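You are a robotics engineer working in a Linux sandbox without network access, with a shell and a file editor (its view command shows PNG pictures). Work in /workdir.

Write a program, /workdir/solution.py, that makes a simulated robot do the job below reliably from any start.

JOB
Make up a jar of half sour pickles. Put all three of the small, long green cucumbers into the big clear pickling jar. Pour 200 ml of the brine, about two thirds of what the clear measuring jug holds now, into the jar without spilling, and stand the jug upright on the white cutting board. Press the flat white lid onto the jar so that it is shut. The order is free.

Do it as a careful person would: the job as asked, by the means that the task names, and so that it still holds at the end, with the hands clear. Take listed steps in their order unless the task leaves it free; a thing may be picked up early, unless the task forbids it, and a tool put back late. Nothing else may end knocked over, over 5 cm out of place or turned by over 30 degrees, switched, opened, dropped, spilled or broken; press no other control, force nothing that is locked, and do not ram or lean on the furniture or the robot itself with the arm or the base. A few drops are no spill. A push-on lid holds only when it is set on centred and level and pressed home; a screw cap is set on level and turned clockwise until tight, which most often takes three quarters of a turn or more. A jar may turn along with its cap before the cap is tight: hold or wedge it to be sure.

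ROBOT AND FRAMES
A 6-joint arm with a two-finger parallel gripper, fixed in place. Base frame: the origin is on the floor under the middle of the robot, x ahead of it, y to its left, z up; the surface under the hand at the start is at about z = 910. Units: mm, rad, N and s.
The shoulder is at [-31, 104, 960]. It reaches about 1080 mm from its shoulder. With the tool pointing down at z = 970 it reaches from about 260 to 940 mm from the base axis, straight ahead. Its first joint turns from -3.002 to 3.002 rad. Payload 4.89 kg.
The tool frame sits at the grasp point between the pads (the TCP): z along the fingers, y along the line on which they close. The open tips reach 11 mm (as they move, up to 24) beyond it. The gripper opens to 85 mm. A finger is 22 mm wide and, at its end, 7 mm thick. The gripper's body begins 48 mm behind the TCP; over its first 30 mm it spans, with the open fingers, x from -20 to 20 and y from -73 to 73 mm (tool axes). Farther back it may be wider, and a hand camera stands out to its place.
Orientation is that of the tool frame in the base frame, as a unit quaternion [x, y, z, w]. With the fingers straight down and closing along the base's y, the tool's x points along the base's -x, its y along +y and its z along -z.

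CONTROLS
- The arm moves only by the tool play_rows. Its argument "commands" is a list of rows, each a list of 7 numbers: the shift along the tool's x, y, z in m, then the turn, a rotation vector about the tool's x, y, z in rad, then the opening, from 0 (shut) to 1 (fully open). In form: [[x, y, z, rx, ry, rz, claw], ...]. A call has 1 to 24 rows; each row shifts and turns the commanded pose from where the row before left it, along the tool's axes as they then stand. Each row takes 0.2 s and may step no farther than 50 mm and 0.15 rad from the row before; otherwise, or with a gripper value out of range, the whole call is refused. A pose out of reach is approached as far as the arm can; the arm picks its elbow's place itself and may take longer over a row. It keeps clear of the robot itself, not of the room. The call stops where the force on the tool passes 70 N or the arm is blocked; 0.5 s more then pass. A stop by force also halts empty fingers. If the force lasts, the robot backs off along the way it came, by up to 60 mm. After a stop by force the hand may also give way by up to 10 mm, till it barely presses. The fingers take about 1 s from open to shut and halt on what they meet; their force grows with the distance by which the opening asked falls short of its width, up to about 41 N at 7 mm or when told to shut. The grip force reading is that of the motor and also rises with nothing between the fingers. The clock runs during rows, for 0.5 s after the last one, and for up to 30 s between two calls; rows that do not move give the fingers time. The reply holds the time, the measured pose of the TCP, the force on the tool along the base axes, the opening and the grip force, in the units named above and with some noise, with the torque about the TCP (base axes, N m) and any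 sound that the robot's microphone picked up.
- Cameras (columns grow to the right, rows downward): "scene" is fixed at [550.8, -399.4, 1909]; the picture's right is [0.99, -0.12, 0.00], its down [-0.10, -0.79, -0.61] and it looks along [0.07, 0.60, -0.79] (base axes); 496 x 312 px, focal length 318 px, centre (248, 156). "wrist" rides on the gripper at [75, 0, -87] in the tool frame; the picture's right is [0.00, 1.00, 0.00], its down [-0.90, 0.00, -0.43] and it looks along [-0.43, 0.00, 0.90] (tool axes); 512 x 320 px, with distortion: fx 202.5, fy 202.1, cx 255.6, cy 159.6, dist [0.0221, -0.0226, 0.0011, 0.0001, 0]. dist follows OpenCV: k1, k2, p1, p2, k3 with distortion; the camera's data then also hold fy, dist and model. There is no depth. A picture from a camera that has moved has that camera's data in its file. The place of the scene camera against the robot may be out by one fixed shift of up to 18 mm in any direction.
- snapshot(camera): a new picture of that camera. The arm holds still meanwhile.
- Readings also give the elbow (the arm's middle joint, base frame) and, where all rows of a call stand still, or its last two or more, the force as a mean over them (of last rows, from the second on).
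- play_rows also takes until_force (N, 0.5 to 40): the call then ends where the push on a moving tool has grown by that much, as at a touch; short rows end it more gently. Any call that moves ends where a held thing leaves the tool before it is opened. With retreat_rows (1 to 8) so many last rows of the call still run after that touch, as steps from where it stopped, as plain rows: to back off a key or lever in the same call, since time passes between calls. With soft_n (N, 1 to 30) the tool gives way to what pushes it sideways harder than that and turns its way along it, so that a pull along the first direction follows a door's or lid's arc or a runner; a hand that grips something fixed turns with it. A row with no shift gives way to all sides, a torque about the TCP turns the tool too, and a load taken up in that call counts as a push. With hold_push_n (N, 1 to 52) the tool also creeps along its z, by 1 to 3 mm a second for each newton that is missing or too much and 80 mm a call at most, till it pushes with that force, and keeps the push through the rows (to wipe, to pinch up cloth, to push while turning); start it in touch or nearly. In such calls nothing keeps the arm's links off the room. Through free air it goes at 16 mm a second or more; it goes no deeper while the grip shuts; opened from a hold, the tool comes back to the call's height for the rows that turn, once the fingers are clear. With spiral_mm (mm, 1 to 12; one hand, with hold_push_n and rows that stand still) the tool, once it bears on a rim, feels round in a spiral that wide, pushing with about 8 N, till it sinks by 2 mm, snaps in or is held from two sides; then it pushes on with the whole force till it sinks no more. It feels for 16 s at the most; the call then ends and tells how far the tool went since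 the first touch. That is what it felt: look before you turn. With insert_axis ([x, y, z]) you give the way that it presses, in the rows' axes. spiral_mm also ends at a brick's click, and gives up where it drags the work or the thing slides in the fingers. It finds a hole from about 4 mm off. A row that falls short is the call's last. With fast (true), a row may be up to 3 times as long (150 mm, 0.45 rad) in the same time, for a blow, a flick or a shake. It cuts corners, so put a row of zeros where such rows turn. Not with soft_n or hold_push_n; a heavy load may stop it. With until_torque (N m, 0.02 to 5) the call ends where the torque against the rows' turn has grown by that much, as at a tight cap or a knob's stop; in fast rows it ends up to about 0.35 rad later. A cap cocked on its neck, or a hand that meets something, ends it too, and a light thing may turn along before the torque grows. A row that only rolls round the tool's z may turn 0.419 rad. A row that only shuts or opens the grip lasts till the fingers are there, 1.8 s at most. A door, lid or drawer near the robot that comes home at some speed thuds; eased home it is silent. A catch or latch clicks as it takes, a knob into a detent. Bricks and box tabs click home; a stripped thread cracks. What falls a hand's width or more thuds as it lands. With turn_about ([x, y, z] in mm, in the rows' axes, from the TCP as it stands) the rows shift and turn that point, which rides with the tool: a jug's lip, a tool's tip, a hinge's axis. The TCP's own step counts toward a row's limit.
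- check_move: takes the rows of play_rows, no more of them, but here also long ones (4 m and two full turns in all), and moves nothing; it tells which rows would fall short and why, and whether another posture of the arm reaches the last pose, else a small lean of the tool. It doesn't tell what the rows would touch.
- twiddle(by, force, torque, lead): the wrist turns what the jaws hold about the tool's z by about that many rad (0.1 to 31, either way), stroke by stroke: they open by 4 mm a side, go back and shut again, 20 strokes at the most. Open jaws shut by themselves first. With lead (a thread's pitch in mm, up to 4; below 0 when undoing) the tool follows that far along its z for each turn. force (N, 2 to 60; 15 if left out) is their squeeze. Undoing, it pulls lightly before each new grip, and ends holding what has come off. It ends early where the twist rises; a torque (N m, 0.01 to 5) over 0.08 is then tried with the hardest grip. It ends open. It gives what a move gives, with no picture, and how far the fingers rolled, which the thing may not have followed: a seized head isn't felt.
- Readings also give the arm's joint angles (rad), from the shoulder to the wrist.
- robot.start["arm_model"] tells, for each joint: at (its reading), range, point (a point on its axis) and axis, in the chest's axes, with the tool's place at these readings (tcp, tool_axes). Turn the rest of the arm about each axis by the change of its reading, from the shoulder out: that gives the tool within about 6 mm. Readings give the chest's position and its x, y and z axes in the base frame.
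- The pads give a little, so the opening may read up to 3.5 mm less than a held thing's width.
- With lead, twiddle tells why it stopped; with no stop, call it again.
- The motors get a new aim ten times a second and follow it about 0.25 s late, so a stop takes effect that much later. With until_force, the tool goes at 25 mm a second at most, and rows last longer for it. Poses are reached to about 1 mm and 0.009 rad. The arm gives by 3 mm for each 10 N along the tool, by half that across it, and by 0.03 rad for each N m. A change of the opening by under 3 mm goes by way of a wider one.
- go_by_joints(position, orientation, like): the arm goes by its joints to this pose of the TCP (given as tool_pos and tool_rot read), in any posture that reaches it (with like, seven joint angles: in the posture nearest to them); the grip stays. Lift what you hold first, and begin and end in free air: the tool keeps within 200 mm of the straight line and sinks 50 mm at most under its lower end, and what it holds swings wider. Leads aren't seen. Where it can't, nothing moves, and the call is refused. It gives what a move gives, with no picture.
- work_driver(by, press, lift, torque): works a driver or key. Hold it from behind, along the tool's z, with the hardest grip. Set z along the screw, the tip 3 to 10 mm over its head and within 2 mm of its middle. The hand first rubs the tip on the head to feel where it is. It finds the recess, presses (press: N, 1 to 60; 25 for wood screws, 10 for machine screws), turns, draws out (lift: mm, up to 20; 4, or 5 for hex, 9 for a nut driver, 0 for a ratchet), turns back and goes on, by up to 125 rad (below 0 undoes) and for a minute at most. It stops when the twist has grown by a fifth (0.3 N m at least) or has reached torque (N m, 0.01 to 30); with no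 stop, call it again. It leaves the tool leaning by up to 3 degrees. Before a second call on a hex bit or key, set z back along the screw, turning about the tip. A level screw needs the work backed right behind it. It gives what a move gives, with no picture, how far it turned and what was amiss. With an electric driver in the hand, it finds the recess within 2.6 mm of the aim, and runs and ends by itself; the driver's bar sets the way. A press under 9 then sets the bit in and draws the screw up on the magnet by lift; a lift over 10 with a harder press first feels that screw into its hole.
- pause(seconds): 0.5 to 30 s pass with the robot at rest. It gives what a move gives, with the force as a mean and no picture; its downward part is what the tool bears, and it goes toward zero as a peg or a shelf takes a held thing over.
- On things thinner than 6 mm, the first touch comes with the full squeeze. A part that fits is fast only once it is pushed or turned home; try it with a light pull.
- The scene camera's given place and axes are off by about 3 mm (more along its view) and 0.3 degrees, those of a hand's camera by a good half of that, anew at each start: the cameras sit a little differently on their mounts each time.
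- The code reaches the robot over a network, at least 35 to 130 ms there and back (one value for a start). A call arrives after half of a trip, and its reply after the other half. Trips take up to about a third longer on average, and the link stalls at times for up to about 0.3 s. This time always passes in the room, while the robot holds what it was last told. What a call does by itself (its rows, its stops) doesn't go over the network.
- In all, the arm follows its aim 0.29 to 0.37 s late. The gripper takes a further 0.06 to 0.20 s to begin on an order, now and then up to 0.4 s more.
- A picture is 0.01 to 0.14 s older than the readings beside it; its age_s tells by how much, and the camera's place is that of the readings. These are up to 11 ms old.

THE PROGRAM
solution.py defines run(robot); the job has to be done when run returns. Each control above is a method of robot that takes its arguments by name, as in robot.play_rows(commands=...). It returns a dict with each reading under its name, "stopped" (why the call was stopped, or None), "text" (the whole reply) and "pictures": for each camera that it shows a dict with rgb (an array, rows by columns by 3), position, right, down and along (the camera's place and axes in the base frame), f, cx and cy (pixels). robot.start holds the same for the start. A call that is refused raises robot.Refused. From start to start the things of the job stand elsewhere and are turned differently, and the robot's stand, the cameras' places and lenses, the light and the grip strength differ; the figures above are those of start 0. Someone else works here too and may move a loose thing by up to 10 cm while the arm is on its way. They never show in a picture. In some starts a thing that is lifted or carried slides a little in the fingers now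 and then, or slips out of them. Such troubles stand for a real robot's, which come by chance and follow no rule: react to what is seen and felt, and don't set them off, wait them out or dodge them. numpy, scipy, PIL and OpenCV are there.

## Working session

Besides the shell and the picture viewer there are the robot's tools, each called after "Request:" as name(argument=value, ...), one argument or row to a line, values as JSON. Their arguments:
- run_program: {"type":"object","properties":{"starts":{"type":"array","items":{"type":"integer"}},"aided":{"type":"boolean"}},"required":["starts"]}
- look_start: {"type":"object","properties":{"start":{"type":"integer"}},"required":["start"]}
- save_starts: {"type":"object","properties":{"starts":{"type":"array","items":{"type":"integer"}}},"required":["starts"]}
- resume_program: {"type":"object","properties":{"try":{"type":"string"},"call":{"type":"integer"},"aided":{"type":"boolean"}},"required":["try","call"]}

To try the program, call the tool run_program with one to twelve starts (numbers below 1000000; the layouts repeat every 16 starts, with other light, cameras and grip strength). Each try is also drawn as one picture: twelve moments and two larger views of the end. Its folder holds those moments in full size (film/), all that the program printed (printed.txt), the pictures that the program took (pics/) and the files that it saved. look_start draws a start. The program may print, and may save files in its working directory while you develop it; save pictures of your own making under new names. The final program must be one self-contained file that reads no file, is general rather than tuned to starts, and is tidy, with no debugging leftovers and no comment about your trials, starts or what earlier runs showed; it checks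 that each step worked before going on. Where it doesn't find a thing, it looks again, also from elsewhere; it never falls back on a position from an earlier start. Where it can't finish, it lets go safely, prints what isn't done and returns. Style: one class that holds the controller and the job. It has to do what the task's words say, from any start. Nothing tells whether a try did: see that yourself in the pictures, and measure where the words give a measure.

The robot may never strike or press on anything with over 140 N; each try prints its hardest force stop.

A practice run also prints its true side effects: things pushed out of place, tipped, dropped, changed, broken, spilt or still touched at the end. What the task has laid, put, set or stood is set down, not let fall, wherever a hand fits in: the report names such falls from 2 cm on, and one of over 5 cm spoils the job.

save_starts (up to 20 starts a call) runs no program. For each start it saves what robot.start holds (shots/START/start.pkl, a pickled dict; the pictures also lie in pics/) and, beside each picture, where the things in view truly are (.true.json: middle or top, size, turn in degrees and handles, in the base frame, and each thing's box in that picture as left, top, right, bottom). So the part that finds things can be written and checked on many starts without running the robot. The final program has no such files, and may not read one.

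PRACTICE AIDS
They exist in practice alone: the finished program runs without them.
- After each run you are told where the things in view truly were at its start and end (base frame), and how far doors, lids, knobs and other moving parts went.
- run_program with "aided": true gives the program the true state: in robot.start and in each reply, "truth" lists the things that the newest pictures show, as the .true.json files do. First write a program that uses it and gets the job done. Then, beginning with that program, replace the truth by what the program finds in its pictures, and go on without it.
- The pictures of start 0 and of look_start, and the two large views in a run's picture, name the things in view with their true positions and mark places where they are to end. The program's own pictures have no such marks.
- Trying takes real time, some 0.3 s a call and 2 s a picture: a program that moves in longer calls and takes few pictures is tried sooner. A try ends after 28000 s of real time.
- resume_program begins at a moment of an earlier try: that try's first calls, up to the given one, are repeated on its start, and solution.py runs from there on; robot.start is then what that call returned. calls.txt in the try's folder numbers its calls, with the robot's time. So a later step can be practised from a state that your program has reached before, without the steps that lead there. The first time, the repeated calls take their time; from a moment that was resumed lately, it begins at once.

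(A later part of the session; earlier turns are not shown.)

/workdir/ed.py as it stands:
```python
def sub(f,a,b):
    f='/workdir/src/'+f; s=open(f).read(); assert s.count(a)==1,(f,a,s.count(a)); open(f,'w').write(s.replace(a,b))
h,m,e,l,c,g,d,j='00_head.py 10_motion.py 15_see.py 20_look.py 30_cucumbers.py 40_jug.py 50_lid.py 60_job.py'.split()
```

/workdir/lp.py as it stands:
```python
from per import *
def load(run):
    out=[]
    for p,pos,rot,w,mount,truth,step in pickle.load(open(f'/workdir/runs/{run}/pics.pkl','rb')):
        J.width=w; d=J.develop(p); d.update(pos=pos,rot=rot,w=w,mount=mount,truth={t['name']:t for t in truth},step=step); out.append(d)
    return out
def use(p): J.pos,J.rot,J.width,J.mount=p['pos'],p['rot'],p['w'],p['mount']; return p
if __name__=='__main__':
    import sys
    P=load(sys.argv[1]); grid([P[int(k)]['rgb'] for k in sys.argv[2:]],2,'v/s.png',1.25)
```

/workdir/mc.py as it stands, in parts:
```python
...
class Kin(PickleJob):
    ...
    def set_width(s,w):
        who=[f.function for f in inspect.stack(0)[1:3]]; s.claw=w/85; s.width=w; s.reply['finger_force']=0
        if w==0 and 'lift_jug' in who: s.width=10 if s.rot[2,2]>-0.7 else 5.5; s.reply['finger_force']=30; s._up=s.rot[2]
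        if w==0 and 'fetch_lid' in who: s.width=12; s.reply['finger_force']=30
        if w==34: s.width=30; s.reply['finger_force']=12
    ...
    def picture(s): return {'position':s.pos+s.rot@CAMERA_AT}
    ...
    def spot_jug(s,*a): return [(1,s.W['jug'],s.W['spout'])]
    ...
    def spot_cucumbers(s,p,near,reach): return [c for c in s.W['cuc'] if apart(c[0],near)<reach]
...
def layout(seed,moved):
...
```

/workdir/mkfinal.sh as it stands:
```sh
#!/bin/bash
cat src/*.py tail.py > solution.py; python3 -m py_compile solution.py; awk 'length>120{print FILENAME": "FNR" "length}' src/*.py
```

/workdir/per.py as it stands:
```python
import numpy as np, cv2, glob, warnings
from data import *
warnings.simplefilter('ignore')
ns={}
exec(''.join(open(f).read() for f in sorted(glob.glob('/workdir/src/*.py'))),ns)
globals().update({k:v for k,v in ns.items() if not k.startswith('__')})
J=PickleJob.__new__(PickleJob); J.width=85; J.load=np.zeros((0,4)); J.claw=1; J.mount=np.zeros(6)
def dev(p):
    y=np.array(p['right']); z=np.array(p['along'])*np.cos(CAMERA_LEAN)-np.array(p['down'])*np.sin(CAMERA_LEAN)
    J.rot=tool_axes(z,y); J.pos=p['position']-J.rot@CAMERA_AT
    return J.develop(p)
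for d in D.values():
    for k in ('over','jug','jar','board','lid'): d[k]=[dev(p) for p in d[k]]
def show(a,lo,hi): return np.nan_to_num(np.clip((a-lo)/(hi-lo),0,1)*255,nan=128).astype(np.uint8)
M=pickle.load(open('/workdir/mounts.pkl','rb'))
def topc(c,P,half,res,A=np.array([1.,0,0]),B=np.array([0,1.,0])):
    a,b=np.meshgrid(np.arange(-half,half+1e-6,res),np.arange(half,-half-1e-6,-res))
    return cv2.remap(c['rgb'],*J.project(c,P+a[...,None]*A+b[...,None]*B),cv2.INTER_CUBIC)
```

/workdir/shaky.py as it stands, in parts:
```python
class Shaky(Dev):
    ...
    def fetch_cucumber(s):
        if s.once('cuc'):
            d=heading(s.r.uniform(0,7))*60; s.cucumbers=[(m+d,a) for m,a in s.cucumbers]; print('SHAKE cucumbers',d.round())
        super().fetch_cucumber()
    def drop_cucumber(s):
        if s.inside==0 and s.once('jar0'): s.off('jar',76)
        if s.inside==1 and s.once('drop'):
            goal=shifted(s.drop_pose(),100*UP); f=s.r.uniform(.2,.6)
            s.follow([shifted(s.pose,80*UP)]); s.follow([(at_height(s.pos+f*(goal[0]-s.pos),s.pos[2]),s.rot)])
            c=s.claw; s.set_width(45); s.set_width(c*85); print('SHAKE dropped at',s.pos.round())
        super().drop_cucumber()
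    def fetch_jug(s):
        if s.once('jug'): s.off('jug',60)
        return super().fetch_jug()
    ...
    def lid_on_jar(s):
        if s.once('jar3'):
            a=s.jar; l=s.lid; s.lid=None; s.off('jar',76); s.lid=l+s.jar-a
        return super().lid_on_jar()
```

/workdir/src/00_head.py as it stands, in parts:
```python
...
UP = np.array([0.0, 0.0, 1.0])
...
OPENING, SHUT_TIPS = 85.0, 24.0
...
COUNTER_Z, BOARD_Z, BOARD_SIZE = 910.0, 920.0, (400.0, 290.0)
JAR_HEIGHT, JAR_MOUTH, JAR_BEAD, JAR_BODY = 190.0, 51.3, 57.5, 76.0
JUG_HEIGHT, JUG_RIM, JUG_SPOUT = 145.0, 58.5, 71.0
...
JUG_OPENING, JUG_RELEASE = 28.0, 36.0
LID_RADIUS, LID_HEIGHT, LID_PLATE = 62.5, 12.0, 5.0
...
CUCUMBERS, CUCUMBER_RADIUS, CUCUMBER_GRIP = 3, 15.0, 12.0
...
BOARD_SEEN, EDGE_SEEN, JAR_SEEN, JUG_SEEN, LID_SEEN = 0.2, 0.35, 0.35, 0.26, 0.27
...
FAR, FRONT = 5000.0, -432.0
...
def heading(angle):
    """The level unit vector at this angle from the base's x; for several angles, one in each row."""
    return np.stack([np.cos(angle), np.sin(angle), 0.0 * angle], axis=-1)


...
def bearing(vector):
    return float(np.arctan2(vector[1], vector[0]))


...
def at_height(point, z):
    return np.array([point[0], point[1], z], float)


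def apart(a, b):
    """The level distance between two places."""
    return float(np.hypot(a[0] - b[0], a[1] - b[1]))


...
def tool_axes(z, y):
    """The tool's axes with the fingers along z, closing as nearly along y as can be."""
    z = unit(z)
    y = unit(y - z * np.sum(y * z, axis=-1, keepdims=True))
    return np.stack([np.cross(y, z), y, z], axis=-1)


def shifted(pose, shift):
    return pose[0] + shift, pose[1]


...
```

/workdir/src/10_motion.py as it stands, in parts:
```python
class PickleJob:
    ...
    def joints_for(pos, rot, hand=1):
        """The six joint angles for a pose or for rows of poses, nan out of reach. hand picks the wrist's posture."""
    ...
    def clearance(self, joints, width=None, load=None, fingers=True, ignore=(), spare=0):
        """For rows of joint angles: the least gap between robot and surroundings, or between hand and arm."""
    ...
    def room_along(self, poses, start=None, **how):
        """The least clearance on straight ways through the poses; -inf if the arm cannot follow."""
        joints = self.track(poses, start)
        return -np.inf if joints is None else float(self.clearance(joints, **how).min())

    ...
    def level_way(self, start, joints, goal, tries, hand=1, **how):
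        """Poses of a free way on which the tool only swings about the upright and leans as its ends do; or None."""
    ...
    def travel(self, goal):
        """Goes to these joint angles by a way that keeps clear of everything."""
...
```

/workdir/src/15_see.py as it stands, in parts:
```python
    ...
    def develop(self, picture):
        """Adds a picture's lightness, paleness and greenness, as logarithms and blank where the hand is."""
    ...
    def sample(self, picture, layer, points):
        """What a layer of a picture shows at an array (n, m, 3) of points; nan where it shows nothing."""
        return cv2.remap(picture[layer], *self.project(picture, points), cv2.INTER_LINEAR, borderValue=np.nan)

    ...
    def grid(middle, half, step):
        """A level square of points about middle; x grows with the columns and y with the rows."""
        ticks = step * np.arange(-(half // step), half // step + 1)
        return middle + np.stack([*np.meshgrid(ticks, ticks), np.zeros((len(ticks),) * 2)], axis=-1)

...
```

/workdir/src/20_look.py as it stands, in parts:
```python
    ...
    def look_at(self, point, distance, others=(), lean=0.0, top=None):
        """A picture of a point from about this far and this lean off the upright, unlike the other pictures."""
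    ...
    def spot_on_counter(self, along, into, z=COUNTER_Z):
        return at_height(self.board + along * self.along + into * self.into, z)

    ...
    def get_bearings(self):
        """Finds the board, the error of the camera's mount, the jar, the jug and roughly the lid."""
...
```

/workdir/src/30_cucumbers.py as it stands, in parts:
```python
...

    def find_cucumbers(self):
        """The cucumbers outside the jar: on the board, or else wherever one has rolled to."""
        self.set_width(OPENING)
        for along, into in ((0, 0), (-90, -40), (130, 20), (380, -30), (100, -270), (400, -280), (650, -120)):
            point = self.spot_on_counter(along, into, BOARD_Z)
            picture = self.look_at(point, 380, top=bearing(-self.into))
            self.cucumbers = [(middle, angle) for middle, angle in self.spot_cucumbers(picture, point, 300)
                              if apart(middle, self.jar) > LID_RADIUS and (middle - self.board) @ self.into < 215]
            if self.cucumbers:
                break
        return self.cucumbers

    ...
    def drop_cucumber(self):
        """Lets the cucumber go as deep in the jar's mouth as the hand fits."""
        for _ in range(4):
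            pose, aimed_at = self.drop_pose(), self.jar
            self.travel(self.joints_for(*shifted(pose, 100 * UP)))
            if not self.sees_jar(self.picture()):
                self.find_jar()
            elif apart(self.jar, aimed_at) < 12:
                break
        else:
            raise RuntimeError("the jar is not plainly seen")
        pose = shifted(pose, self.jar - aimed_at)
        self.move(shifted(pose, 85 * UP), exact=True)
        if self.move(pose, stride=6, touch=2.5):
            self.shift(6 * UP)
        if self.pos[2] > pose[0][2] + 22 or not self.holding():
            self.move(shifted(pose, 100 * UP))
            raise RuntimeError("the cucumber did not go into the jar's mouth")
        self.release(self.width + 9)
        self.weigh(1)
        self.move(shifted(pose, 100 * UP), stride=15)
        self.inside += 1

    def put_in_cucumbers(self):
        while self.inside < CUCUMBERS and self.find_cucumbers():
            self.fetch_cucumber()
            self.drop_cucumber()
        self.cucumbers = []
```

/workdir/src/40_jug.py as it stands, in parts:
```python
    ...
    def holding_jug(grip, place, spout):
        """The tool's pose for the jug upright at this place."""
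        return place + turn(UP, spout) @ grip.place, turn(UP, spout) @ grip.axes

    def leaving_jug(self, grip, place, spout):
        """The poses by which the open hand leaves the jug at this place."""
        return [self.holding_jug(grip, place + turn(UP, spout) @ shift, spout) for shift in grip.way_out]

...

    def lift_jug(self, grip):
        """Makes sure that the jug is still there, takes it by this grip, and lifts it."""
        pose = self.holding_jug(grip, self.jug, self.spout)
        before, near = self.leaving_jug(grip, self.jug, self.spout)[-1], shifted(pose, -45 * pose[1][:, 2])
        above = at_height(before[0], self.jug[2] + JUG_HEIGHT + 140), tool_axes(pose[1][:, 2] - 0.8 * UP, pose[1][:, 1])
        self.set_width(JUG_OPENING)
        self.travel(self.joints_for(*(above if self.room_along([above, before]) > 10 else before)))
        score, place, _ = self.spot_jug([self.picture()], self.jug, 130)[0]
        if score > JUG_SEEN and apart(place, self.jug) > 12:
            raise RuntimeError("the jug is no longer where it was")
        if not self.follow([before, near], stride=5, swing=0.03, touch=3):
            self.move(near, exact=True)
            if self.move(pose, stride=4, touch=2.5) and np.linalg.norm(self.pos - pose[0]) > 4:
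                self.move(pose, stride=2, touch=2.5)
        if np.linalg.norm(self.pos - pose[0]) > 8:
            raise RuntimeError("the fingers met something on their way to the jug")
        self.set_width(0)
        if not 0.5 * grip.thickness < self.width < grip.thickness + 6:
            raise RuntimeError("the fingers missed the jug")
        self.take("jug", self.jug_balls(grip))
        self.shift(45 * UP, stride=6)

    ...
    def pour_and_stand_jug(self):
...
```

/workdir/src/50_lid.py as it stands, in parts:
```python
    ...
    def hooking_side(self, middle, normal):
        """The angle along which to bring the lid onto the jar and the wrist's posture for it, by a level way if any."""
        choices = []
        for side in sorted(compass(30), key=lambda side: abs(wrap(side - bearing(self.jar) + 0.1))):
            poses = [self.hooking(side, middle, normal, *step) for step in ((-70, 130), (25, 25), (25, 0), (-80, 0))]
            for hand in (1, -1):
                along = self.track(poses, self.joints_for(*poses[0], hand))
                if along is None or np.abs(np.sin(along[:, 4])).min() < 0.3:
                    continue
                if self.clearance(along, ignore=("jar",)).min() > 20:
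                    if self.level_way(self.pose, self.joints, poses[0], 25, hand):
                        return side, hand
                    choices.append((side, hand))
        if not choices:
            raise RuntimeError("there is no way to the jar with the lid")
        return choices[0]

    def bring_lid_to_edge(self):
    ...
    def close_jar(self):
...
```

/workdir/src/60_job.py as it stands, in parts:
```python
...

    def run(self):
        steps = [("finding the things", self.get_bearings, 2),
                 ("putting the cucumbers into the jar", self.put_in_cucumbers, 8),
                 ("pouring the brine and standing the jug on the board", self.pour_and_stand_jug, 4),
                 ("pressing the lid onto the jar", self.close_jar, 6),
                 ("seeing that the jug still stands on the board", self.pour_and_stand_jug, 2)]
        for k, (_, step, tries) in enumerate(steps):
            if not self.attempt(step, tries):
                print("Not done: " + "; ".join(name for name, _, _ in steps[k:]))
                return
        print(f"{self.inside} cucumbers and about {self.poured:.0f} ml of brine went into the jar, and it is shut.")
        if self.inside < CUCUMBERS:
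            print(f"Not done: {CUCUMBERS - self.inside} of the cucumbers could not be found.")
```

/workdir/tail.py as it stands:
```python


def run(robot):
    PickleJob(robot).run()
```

```bash
cd /workdir && python3 ev.py 036; for k in 53 63 57 59; do grep -A4 "SHAKE jug" runs/036_start$k/log.txt | cut -c1-200; grep -A7 "SHAKE jug" runs/036_start$k/log.txt | tail -3| cut -c1-200; done; for r in runs/033_start*; do grep -B2 "lift_jug" $r/log.txt | grep spot_jug | cut -c1-70; done
```

```text
036_start53 snap thuds 0 restage 0 ['p18:cuc29', 'p37:jug317', 'p51:lid81', 'p56:lid525'] ['80', '184', '342', '475', '795']
036_start57 snap thuds 0 restage 0 ['p21:cuc75', 'p45:lid80'] ['82', '210', '337']
036_start59 snap thuds 0 restage 0 ['p20:cuc121', 'p39:jug461', 'p53:lid78'] ['81', '202', '338', '467', '761']
036_start61 snap thuds 0 restage 0 ['p18:cuc60', 'p42:lid80'] ['83', '194', '331']
036_start63 snap thuds 0 restage 0 ['p21:cuc113', 'p45:lid81'] ['80', '199', '353']
036_start64 snap thuds 0 restage 0 ['p46:lid78'] ['76', '186', '312']
SHAKE jug [ 24. -57.   0.]
    310.0 pouring_side  
    310.0 pouring_side -0.63 
    310.0 standing_place [[527.8, 642.3, 920.0], -0.7] 
       pic 27 jar[786,453,1005]y-50t0jug[753,227,982]y168t0lid[693,29,916]y-45t0
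       323.4 spot_jug [[0.18, [766.7, 224.0, 910.0], -0.21], [-0.0, [748.8, 268.5, 910.0], -1.9], [-0.02, [864.8, 173.5, 910.0], -1.66]] 
       * 339.3 [694.3, 175.0, 1015.0] [0.1, 0.2, -0.3] [0.02, 0.02, -0.02] 28.5 0.1 ['stopped in row 12: the force on the tool changed by as much as was ask']
Trouble at 342 s: the fingers missed the jug
SHAKE jug [-55. -21.   0.]
    324.5 pouring_side -1.05 
    324.5 standing_place [[456.6, 572.2, 920.0], -1.05] 
       pic 30 jar[659,314,1005]y-157t0jug[821,128,982]y121t0lid[622,-42,916]y-45t0
       336.1 spot_jug [[0.24, [826.0, 116.1, 910.0], -1.04], [0.05, [772.6, 4.9, 910.0], -0.12], [0.04, [734.9, 208.1, 910.0], 1.75]] 
Trouble at 353 s: the fingers missed the jug
    354.8 weigh -0.07 ((1.5,), [-0.02, 0.03, 0.03], 0.0, 22.2, 0)
 360.8 let_go  
SHAKE jug [-49.  12.   0.]
    324.1 pouring_side -1.05 
    324.1 standing_place [[458.1, 571.9, 920.0], -1.05] 
       pic 30 jar[634,293,1005]y6t0jug[906,94,982]y125t0lid[622,-42,916]y-45t0
       337.3 spot_jug [[0.41, [914.5, 81.6, 910.0], -0.98], [0.03, [828.0, 3.7, 910.0], -1.55], [0.02, [825.9, 82.2, 910.0], 2.01]] 
Trouble at 337 s: the jug is no longer where it was
    340.5 weigh 0.28 ((1.5,), [-0.02, 0.01, 0.01], 28.2, 0.0, 0)
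 346.6 let_go  
SHAKE jug [-1. 79.  0.]
    326.4 pouring_side -1.05 
    326.4 standing_place [[422.5, 609.3, 920.0], -1.05] 
       pic 29 jar[699,426,1005]y-175t0jug[896,93,982]y83t0
       337.9 spot_jug [[0.38, [894.3, 79.5, 910.0], -1.68], [0.04, [793.3, 135.9, 910.0], -1.47], [-0.01, [933.3, 216.4, 910.0], 3.06]] 
Trouble at 338 s: the jug is no longer where it was
    340.9 weigh -0.28 ((1.5,), [0.02, 0.03, 0.02], 27.5, 0.1, 0)
 346.8 let_go  
       247.2 spot_jug [[0.79, [907.9, 324.0, 910.0], -2.49], [0.11, [8
       223.3 spot_jug [[0.32, [766.2, 224.4, 910.0], -0.2], [0.02, [65
       236.3 spot_jug [[0.77, [908.8, 322.8, 910.0], -2.59], [0.07, [8
       281.4 spot_jug [[0.0, [858.3, 206.1, 910.0], 2.8], [-0.01, [931
       251.6 spot_jug [[0.44, [904.1, 64.7, 910.0], -1.27], [0.02, [90
       241.9 spot_jug [[0.48, [903.9, 160.8, 910.0], 1.04], [0.08, [87
       240.3 spot_jug [[0.85, [903.8, 390.1, 910.0], 0.02], [0.18, [10
       287.6 spot_jug [[0.16, [847.8, 253.6, 910.0], -1.95], [0.02, [9
       247.7 spot_jug [[0.4, [873.8, 139.1, 910.0], -0.08], [0.05, [81
       228.3 spot_jug [[0.82, [962.7, -23.7, 910.0], 2.41], [0.01, [99
       273.7 spot_jug [[0.42, [961.3, -25.8, 910.0], 1.9], [0.04, [929
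       527.8 spot_jug [[0.43, [528.4, 474.9, 920.0], 0.53], [0.04, [49
```

```bash
cd /workdir && for k in 54 58; do grep -B3 "lift_jug" runs/033_start$k/log.txt | grep pic; done; python3 lp.py 033_start54 23; cp v/s.png v/a.png; python3 lp.py 033_start58 23; cp v/s.png v/b.png;  python3 lp.py 036_start53 27; cp v/s.png v/c.png; python3 lp.py 036_start63 30; python3 -c "
import cv2,numpy as np
I=[cv2.imread(f'v/{x}.png')[:400,:640] for x in 'abcs']
cv2.imwrite('v/s.png',np.vstack([np.hstack(I[:2]),np.hstack(I[2:])]))"
```

```text
       pic 21 jar[727,186,1005]y-126t0jug[920,334,982]y39t0
       pic 23 jar[727,186,1005]y-126t0jug[815,335,982]y58t0
       pic 21 jar[714,300,1005]y38t0jug[890,390,982]y-179t0
       pic 23 jar[714,300,1005]y38t0jug[954,234,982]y179t0lid[693,29,916]y-45t0
```

View /workdir/v/s.png

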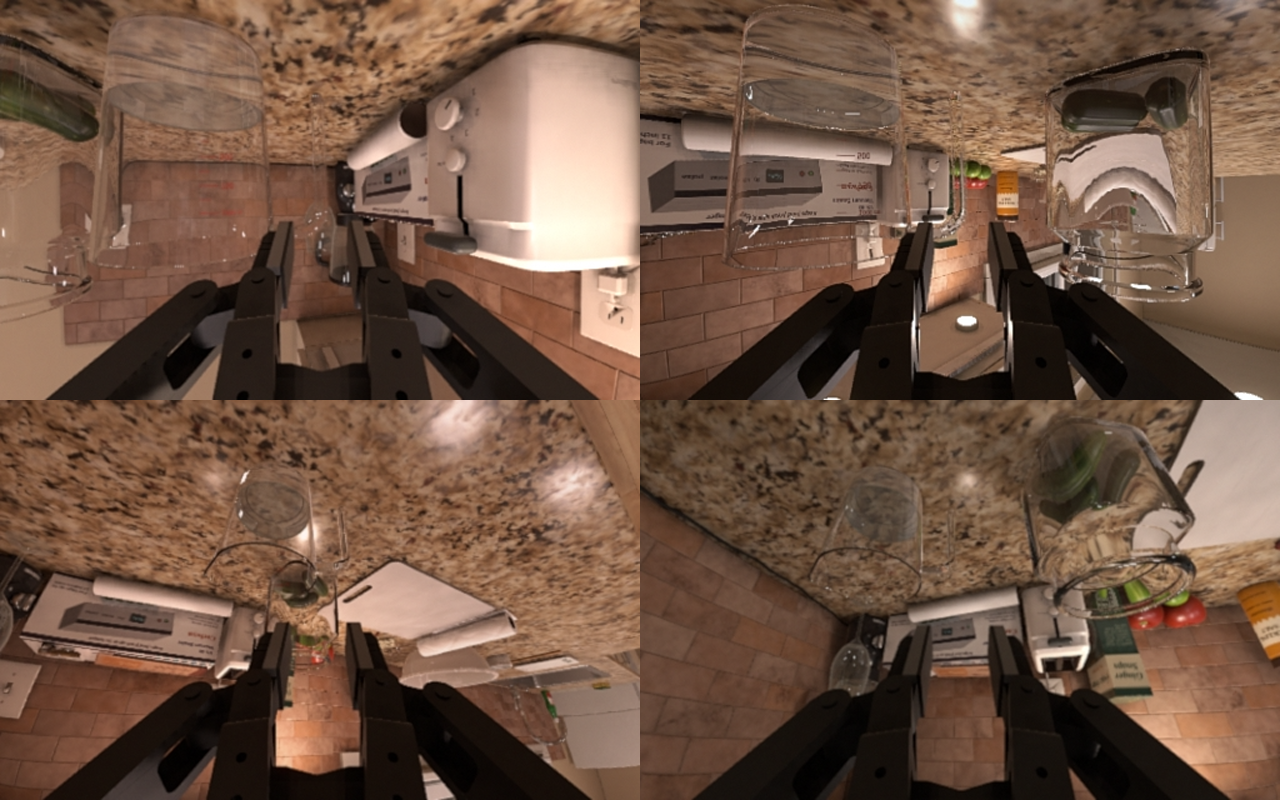

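```bash
cd /workdir && export OMP_NUM_THREADS=1 OPENBLAS_NUM_THREADS=1; python3 - <<'E'
from ed import *
sub(g,'''    def lift_jug(self, grip):
        """Makes sure that the jug is still there, takes it by this grip, and lifts it."""
        pose = self.holding_jug(grip, self.jug, self.spout)
        before, near = self.leaving_jug(grip, self.jug, self.spout)[-1], shifted(pose, -45 * pose[1][:, 2])
        above = at_height(before[0], self.jug[2] + JUG_HEIGHT + 140), tool_axes(pose[1][:, 2] - 0.8 * UP, pose[1][:, 1])
        self.set_width(JUG_OPENING)
        self.travel(self.joints_for(*(above if self.room_along([above, before]) > 10 else before)))
        score, place, _ = self.spot_jug([self.picture()], self.jug, 130)[0]
        if score > JUG_SEEN and apart(place, self.jug) > 12:
            raise RuntimeError("the jug is no longer where it was")
''','''    def come_near_jug(self, pose):
        """Goes to above a pose by the jug and makes sure that the jug is still there; or to it, if there is no room."""
        z, y = pose[1][:, 2], pose[1][:, 1]
        for height, dip, ahead in itertools.product((150, 100, 60), (1.8, 0.8, 0.3), (70, 0)):
            above = at_height(pose[0] + ahead * z, self.jug[2] + JUG_HEIGHT + height), tool_axes(z - dip * UP, y)
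            if self.room_along([above, pose]) > 10:
                self.travel(self.joints_for(*above))
                score, place, _ = self.spot_jug([self.picture()], self.jug, 130)[0]
                if score > 0.65 * JUG_SEEN and apart(place, self.jug) > 12:
                    raise RuntimeError("the jug is no longer where it was")
                return
        self.travel(self.joints_for(*pose))

    def lift_jug(self, grip):
        """Takes the jug by this grip and lifts it."""
        pose = self.holding_jug(grip, self.jug, self.spout)
        before, near = self.leaving_jug(grip, self.jug, self.spout)[-1], shifted(pose, -45 * pose[1][:, 2])
        self.set_width(JUG_OPENING)
        self.come_near_jug(before)
''')
E
cat > t17.py <<'E'
from mc import *
class K(Kin):
    def come_near_jug(s,pose):
        z,y=pose[1][:,2],pose[1][:,1]
        for height, dip, ahead in itertools.product((150, 100, 60), (1.8, 0.8, 0.3), (70, 0)):
            above = at_height(pose[0] + ahead * z, s.jug[2] + JUG_HEIGHT + height), tool_axes(z - dip * UP, y)
            if s.room_along([above, pose]) > 10: s.out.append((round(z[2],1),height,dip,ahead)); break
        else: s.out.append((round(z[2],1),None,round(s.room_along([pose,pose]))))
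        super().come_near_jug(pose)
def f(seed):
    W,t=layout(seed,0); s=K(W); s.out=[]
    try: s.get_bearings(); s.fetch_jug()
    except RuntimeError as e: s.out.append(str(e))
    return s.out
if __name__=='__main__':
    from multiprocessing import Pool
    from collections import Counter
    with Pool(2) as p: print(*Counter(map(str,sum(p.map(f,range(100,140)),[]))).most_common(),sep='\n')
E
python3 t17.py
```

```text
('(np.float64(-0.4), 150, 1.8, 70)', 14)
('(np.float64(-1.0), 60, 1.8, 70)', 10)
('(np.float64(-0.4), 150, 1.8, 0)', 6)
('(np.float64(-0.4), 150, 0.3, 70)', 4)
('(np.float64(-0.4), 150, 0.3, 0)', 3)
('(np.float64(-0.9), 100, 0.3, 0)', 3)
('(np.float64(-0.4), 150, 0.8, 0)', 3)
('there is no room to take the jug', 3)
('(np.float64(-0.9), 60, 0.3, 0)', 2)
('(np.float64(-0.4), 100, 0.3, 0)', 2)
('(np.float64(-0.4), 150, 0.8, 70)', 2)
('(np.float64(-1.0), None, 29)', 2)
('(np.float64(-1.0), 60, 0.3, 0)', 2)
('(np.float64(-1.0), 100, 0.3, 0)', 2)
('(np.float64(-0.4), None, 21)', 1)
('(np.float64(-0.5), 150, 1.8, 70)', 1)
('(np.float64(-0.5), 60, 1.8, 70)', 1)
('(np.float64(-1.0), 100, 1.8, 70)', 1)
('(np.float64(-0.9), None, 23)', 1)
```

```bash
cd /workdir && export OMP_NUM_THREADS=1 OPENBLAS_NUM_THREADS=1; time python3 mc.py "range(100,160)"
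```

```text
122 False 69 s {'restage': 4, 'there is no room to take the jug': 4} b[549. 648.] jar[ 384. -148.] jug[697.  71.] sp-2.94 lid[ 540. -337.]
132 False 53 s {'restage': 4, 'there is no room to take the jug': 4} b[549. 577.] jar[388.   3.] jug[687.  49.] sp0.69 lid[ 540. -337.]
138 False 53 s {'restage': 4, 'there is no room to take the jug': 4} b[514. 613.] jar[385. -39.] jug[710.  56.] sp0.58 lid[ 540. -337.]
ok 57 of 60 restaged 38 rim carry heights [45, 45, 45, 45, 45, 45, 45, 45, 45, 45, 45, 45, 45, 45, 45, 45, 45, 45, 45, 45, 45, 45, 45, 45, 45, 45, 45, 45, 45, 45, 45, 45, 45, 45, 87] time [ 8. 69.]
real	5m19.524s
user	10m1.805s
sys	0m1.788s
```

```bash
cd /workdir && grep -B12 -A12 "no way to the jar" runs/036_start59/log.txt | cut -c1-200;  grep -B16 -A3 "not plainly" runs/036_start59/log.txt | cut -c1-200; grep -B8 -A3 "Trouble at 795" runs/036_start53/log.txt | cut -c1-200
```

```text
    708.6 slide_lid  
    pic 50 jar[699,426,1005]y-175t0jug[419,622,992]y125t0lid[587,-7,916]y-45t0
    714.1 spot_lid [[0.48, [586.8, -6.4, 910.0]], [0.48, [586.8, -6.4, 910.0]], [0.06, [591.3, 19.9, 910.0]]] 
    pic 51 jar[699,426,1005]y-175t0jug[419,622,992]y125t0lid[587,-7,916]y-45t0
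    716.7 spot_lid [[0.5, [586.5, -6.5, 910.0]], [0.5, [586.6, -6.5, 910.0]], [0.05, [504.0, 117.0, 910.0]]] 
       pic 52 jar[699,426,1005]y-175t0jug[419,622,992]y125t0lid[587,-7,916]y-45t0
       722.7 spot_lid [[0.41, [586.6, -6.6, 910.0]], [0.1, [601.0, -7.6, 910.0]], [0.04, [593.8, 29.9, 910.0]]] 
    733.9 slide_lid  
    pic 53 jar[699,426,1005]y-175t0jug[419,622,992]y125t0lid[533,-63,916]y-45t0
    739.2 spot_lid [[0.49, [532.5, -62.4, 910.0]], [0.16, [400.7, -50.2, 910.0]], [0.05, [541.2, -32.3, 910.0]]] 
 761.4 fetch_lid [0.0, 1.0, 0.0] 
SHAKE jar [ 91. -22.   0.]
Trouble at 761 s: there is no way to the jar with the lid
    763.7 weigh 0.36 ((1.5,), [0.04, 0.01, 0.01], 11.4, 27.6, 203)
    768.9 carry  
    * 772.2 [506.5, -118.7, 917.0] [1.1, 0.1, 0.7] [0.09, -0.04, -0.06] 11.4 27.8 ['stopped in row 13: the force on the tool changed by as much as was ask']
 778.1 let_go  
SHAKE jar [-68.   5.   0.]
 pic 54 jar[699,426,1005]y-175t0jug[419,622,992]y125t0
 791.0 spot_lid [[0.11, [600.2, 456.6, 1093.0]], [0.09, [685.3, 471.9, 1093.0]], [0.08, [626.1, 502.1, 1093.0]]] 
 pic 55 jar[699,426,1005]y-175t0jug[419,622,992]y125t0
 794.7 spot_lid [[0.1, [635.2, 497.4, 1093.0]], [0.06, [713.4, 422.8, 1093.0]], [0.06, [612.4, 425.5, 1093.0]]] 
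 pic 56 jar[699,426,1005]y-175t0jug[419,622,992]y125t0
 797.9 spot_jar [[0.84, [698.2, 425.0, 910.0]], [0.1, [723.0, 534.3, 910.0]], [0.09, [616.2, 382.8, 910.0]]] 
    pic 57 jar[699,426,1005]y-175t0jug[419,622,992]y125t0lid[532,-63,916]y-45t0
SHAKE jar [51. 15.  0.]
       432.9 carry  
       pic 34 jar[699,426,1005]y-175t0jug[706,251,1250]y109t14
       434.1 spot_jar [[0.23, [695.8, 425.6, 910.0]], [-0.09, [781.9, 494.6, 910.0]], [-0.14, [856.9, 418.8, 910.0]]] 
       440.4 carry  
       pic 35 jar[699,426,1005]y-175t0jug[667,328,1249]y112t14
       441.6 spot_jar [[0.32, [695.3, 425.7, 910.0]], [0.05, [642.2, 519.9, 910.0]], [-0.03, [855.3, 421.2, 910.0]]] 
       448.9 carry  
       pic 36 jar[699,426,1005]y-175t0jug[655,416,1249]y115t13
       450.0 spot_jar [[0.0, [840.8, 403.7, 910.0]], [-0.02, [850.8, 446.0, 910.0]], [-0.02, [821.9, 546.8, 910.0]]] 
       457.3 carry  
       pic 37 jar[699,426,1005]y-175t0jug[644,277,1250]y90t13
       458.4 spot_jar [[0.24, [697.5, 426.2, 910.0]], [0.13, [797.7, 411.8, 910.0]], [-0.11, [734.6, 331.6, 910.0]]] 
       465.9 carry  
       pic 38 jar[699,426,1005]y-175t0jug[670,386,1250]y136t13
       467.0 spot_jar [[0.2, [696.7, 427.4, 910.0]], [0.0, [854.6, 372.4, 910.0]], [-0.04, [642.7, 520.3, 910.0]]] 
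Trouble at 467 s: the jar is not plainly seen
    469.4 weigh 4.53 ((1.5,), [0.3, 0.29, 0.04], 10.2, 27.6, 0)
    480.9 carry  
    * 484.1 [897.3, 174.6, 1017.9] [0.7, 0.0, -4.3] [0.44, 0.04, 0.05] 9.7 28.0 ['stopped in row 13: the force on the tool changed by as much as was ask']
    761.4 spot_lid [[0.5, [635.3, -28.0, 910.0]], [0.12, [489.7, -7.4, 910.0]], [0.06, [644.5, 4.3, 910.0]]] 
 782.4 fetch_lid [0.0, 1.0, 0.0] 
SHAKE jar [-83. -35.   0.]
    782.4 hooking_side [0.42, 1] 
    793.8 carry  
    pic 52 jar[786,453,1005]y-50t0jug[521,645,992]y140t0lid[640,389,1237]y-86t15
    795.0 spot_held_lid [[-0.8, -3.0, 60.8], [-0.01, 1.0, 0.05]] 
    795.0 spot_jar [[0.33, [784.7, 452.4, 910.0]], [0.05, [713.3, 438.2, 910.0]], [0.01, [770.5, 350.7, 910.0]]] 
Trouble at 795 s: the jar is not plainly seen
    797.5 weigh 0.2 ((1.5,), [-0.02, -0.01, 0.02], 11.7, 37.8, 195)
    814.1 carry  
    * 817.4 [608.2, -83.9, 916.6] [-0.1, -0.7, -0.2] [0.03, 0.01, 0.04] 11.7 37.9 ['stopped in row 13: the force on the tool changed by as much as was ask']
```

```bash
cd /workdir && export OMP_NUM_THREADS=1 OPENBLAS_NUM_THREADS=1; python3 - <<'E'
from ed import *
sub(c,'''    def find_cucumbers(self):
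        """The cucumbers outside the jar: on the board, or else wherever one has rolled to."""
        self.set_width(OPENING)
        for along, into in ((0, 0), (-90, -40), (130, 20), (380, -30), (100, -270), (400, -280), (650, -120)):
            point = self.spot_on_counter(along, into, BOARD_Z)
            picture = self.look_at(point, 380, top=bearing(-self.into))
            self.cucumbers = [(middle, angle) for middle, angle in self.spot_cucumbers(picture, point, 300)
                              if apart(middle, self.jar) > LID_RADIUS and (middle - self.board) @ self.into < 215]
''','''    def lies_outside(self, middle, eye):
        """Whether a thing seen from eye lies on the free part of the counter, and is not seen through the jar."""
        sight = np.linspace(middle, middle + (eye - middle) * JAR_HEIGHT / (eye[2] - middle[2]), 8)
        beside = min(apart(point, self.jar) for point in sight) > LID_RADIUS + 5
        return beside and FRONT < (middle - self.board) @ self.into < 215

    def find_cucumbers(self):
        """The cucumbers outside the jar: on the board, by the jar, or while one is missing, wherever it has rolled."""
        points = [self.board, self.jar]
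        if self.inside < CUCUMBERS:
            spots = (-90, -40), (130, 20), (380, 60), (100, -270), (400, -280), (650, -120)
            points += [self.spot_on_counter(*spot) for spot in spots]
        self.set_width(OPENING)
        for point in points:
            picture = self.look_at(point, 380, top=bearing(-self.into))
            self.cucumbers = [(middle, angle) for middle, angle in self.spot_cucumbers(picture, point, 300)
                              if self.lies_outside(middle, picture["position"])]
''')
sub(c,'''        self.inside += 1
''','''        self.inside = min(self.inside + 1, CUCUMBERS)
''')
sub(c,'''        while self.inside < CUCUMBERS and self.find_cucumbers():
            self.fetch_cucumber()
            self.drop_cucumber()
        self.cucumbers = []
''','''        while self.find_cucumbers():
            self.fetch_cucumber()
            self.drop_cucumber()
''')
sub(d,'''                if self.clearance(along, ignore=("jar",)).min() > 20:
                    if self.level_way(self.pose, self.joints, poses[0], 25, hand):
                        return side, hand
                    choices.append((side, hand))
        if not choices:
            raise RuntimeError("there is no way to the jar with the lid")
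        return choices[0]
''','''                room = self.clearance(along, ignore=("jar",)).min()
                if room > 20 and self.level_way(self.pose, self.joints, poses[0], 25, hand):
                    return side, hand
                if room > 3:
                    choices.append((min(room, 20), side, hand))
        if not choices:
            raise RuntimeError("there is no way to the jar with the lid")
        return max(choices, key=lambda choice: choice[0])[1:]
''')
sub(j,'''    def run(self):''','''    def look_it_over(self):
        """Takes a last look at the jug and the jar, and puts right what is amiss."""
        self.pour_and_stand_jug()
        if not self.lid_on_jar():
            self.close_jar()

    def run(self):''')
sub(j,'("seeing that the jug still stands on the board", self.pour_and_stand_jug, 2)','("seeing that all still holds", self.look_it_over, 2)')
E
./mkfinal.sh; cat > t18.py <<'E'
from per import *
import re
def f(d):
    try: P=pickle.load(open(d+'/pics.pkl','rb')); L=open(d+'/log.txt').read(); b=eval(re.findall(r'spot_board (\[.*\])',L)[1])
    except Exception as e: return d,None
    J.board=np.array(b[0]); J.along=heading(b[1])*np.sign(np.cross(UP,heading(b[1]))@J.board); J.into=np.cross(UP,J.along); out=[]; n=0
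    J.jar=next(at_height(t['centre'],910) for p in P for t in p[5] if t['name']=='pickling jar')
    pics=[]
    for p,pos,rot,w,mount,truth,step in P:
        J.pos,J.rot,J.width,J.mount=pos,rot,w,P[-1][4]; pics.append(J.develop(p))
    J.white=float(np.nanmedian([J.sample(p,'green',J.grid(J.board,100,10)) for p in pics[:3]]))
    for k,pic in enumerate(pics):
        if pic['along'][2]>-.75 or pic['position'][2]<1200: continue
        pt=pic['position']+np.array(pic['along'])*(910-pic['position'][2])/pic['along'][2]; n+=1
        for m,a in J.spot_cucumbers(pic,pt,300):
            true=[t['centre'] for t in P[k][5] if t['name']=='pickling cucumber' and apart(t['centre'],J.jar)>70]
            if not any(apart(m,c)<20 for c in true):
                out.append((k,int((m-J.board)@J.along),int((m-J.board)@J.into),int(apart(m,J.jar)),bool(J.lies_outside(m,pic['position']))))
    return d,n,len(out),[o for o in out if o[-1]]
if __name__=='__main__':
    from multiprocessing import Pool
    with Pool(2) as p:
        for r in p.imap(f,sorted(glob.glob('runs/028_*')+glob.glob('runs/03[236]_*'))): print(r)
E
python3 t18.py
```

```text
('runs/028_start41', 17, 1, [])
('runs/028_start42', 19, 2, [])
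('runs/028_start43', 24, 10, [])
('runs/028_start44', 17, 0, [])
('runs/028_start45', 18, 0, [])
('runs/028_start46', 18, 0, [])
('runs/028_start47', 17, 0, [])
('runs/028_start48', 29, 0, [])
('runs/028_start49', 19, 1, [])
('runs/028_start50', 18, 0, [])
('runs/028_start51', 16, 1, [])
('runs/028_start52', 21, 0, [])
('runs/032_start17', 20, 0, [])
('runs/032_start22', 18, 0, [])
('runs/032_start27', 18, 0, [])
('runs/032_start3', 16, 1, [])
('runs/032_start31', 17, 0, [])
('runs/032_start43', 18, 0, [])
('runs/032_start48', 17, 0, [])
('runs/032_start9', 17, 0, [])
('runs/033_start22', 20, 0, [])
('runs/033_start53', 130, 44, [])
('runs/033_start54', 20, 0, [])
('runs/033_start55', 17, 0, [])
('runs/033_start56', 15, 1, [])
('runs/033_start58', 20, 1, [])
('runs/033_start60', 17, 0, [])
('runs/033_start62', 19, 0, [])
('runs/036_start53', 24, 2, [])
('runs/036_start57', 23, 0, [])
('runs/036_start59', 24, 1, [])
('runs/036_start61', 24, 2, [])
('runs/036_start63', 23, 1, [])
('runs/036_start64', 25, 0, [])
```

```bash
cd /workdir && export OMP_NUM_THREADS=1 OPENBLAS_NUM_THREADS=1; python3 mc.py "range(200,216)"; ./mkfinal.sh; python3 -m pyflakes solution.py 2>&1 | head; wc -l solution.py
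```

```text
200 False 10 s {'restage': 1, 'NOTRACK move/shift/set_lid_on': 2, 'there is no place to look from': 6} b[443. 613.] jar[ 323. -155.] jug[698. -28.] sp-2.43 lid[ 540. -337.]
ok 15 of 16 restaged 8 rim carry heights [45, 45, 45, 45, 45, 45, 45, 45] time [ 7. 11.]
python3.13: No module named pyflakes
1391 solution.py
```

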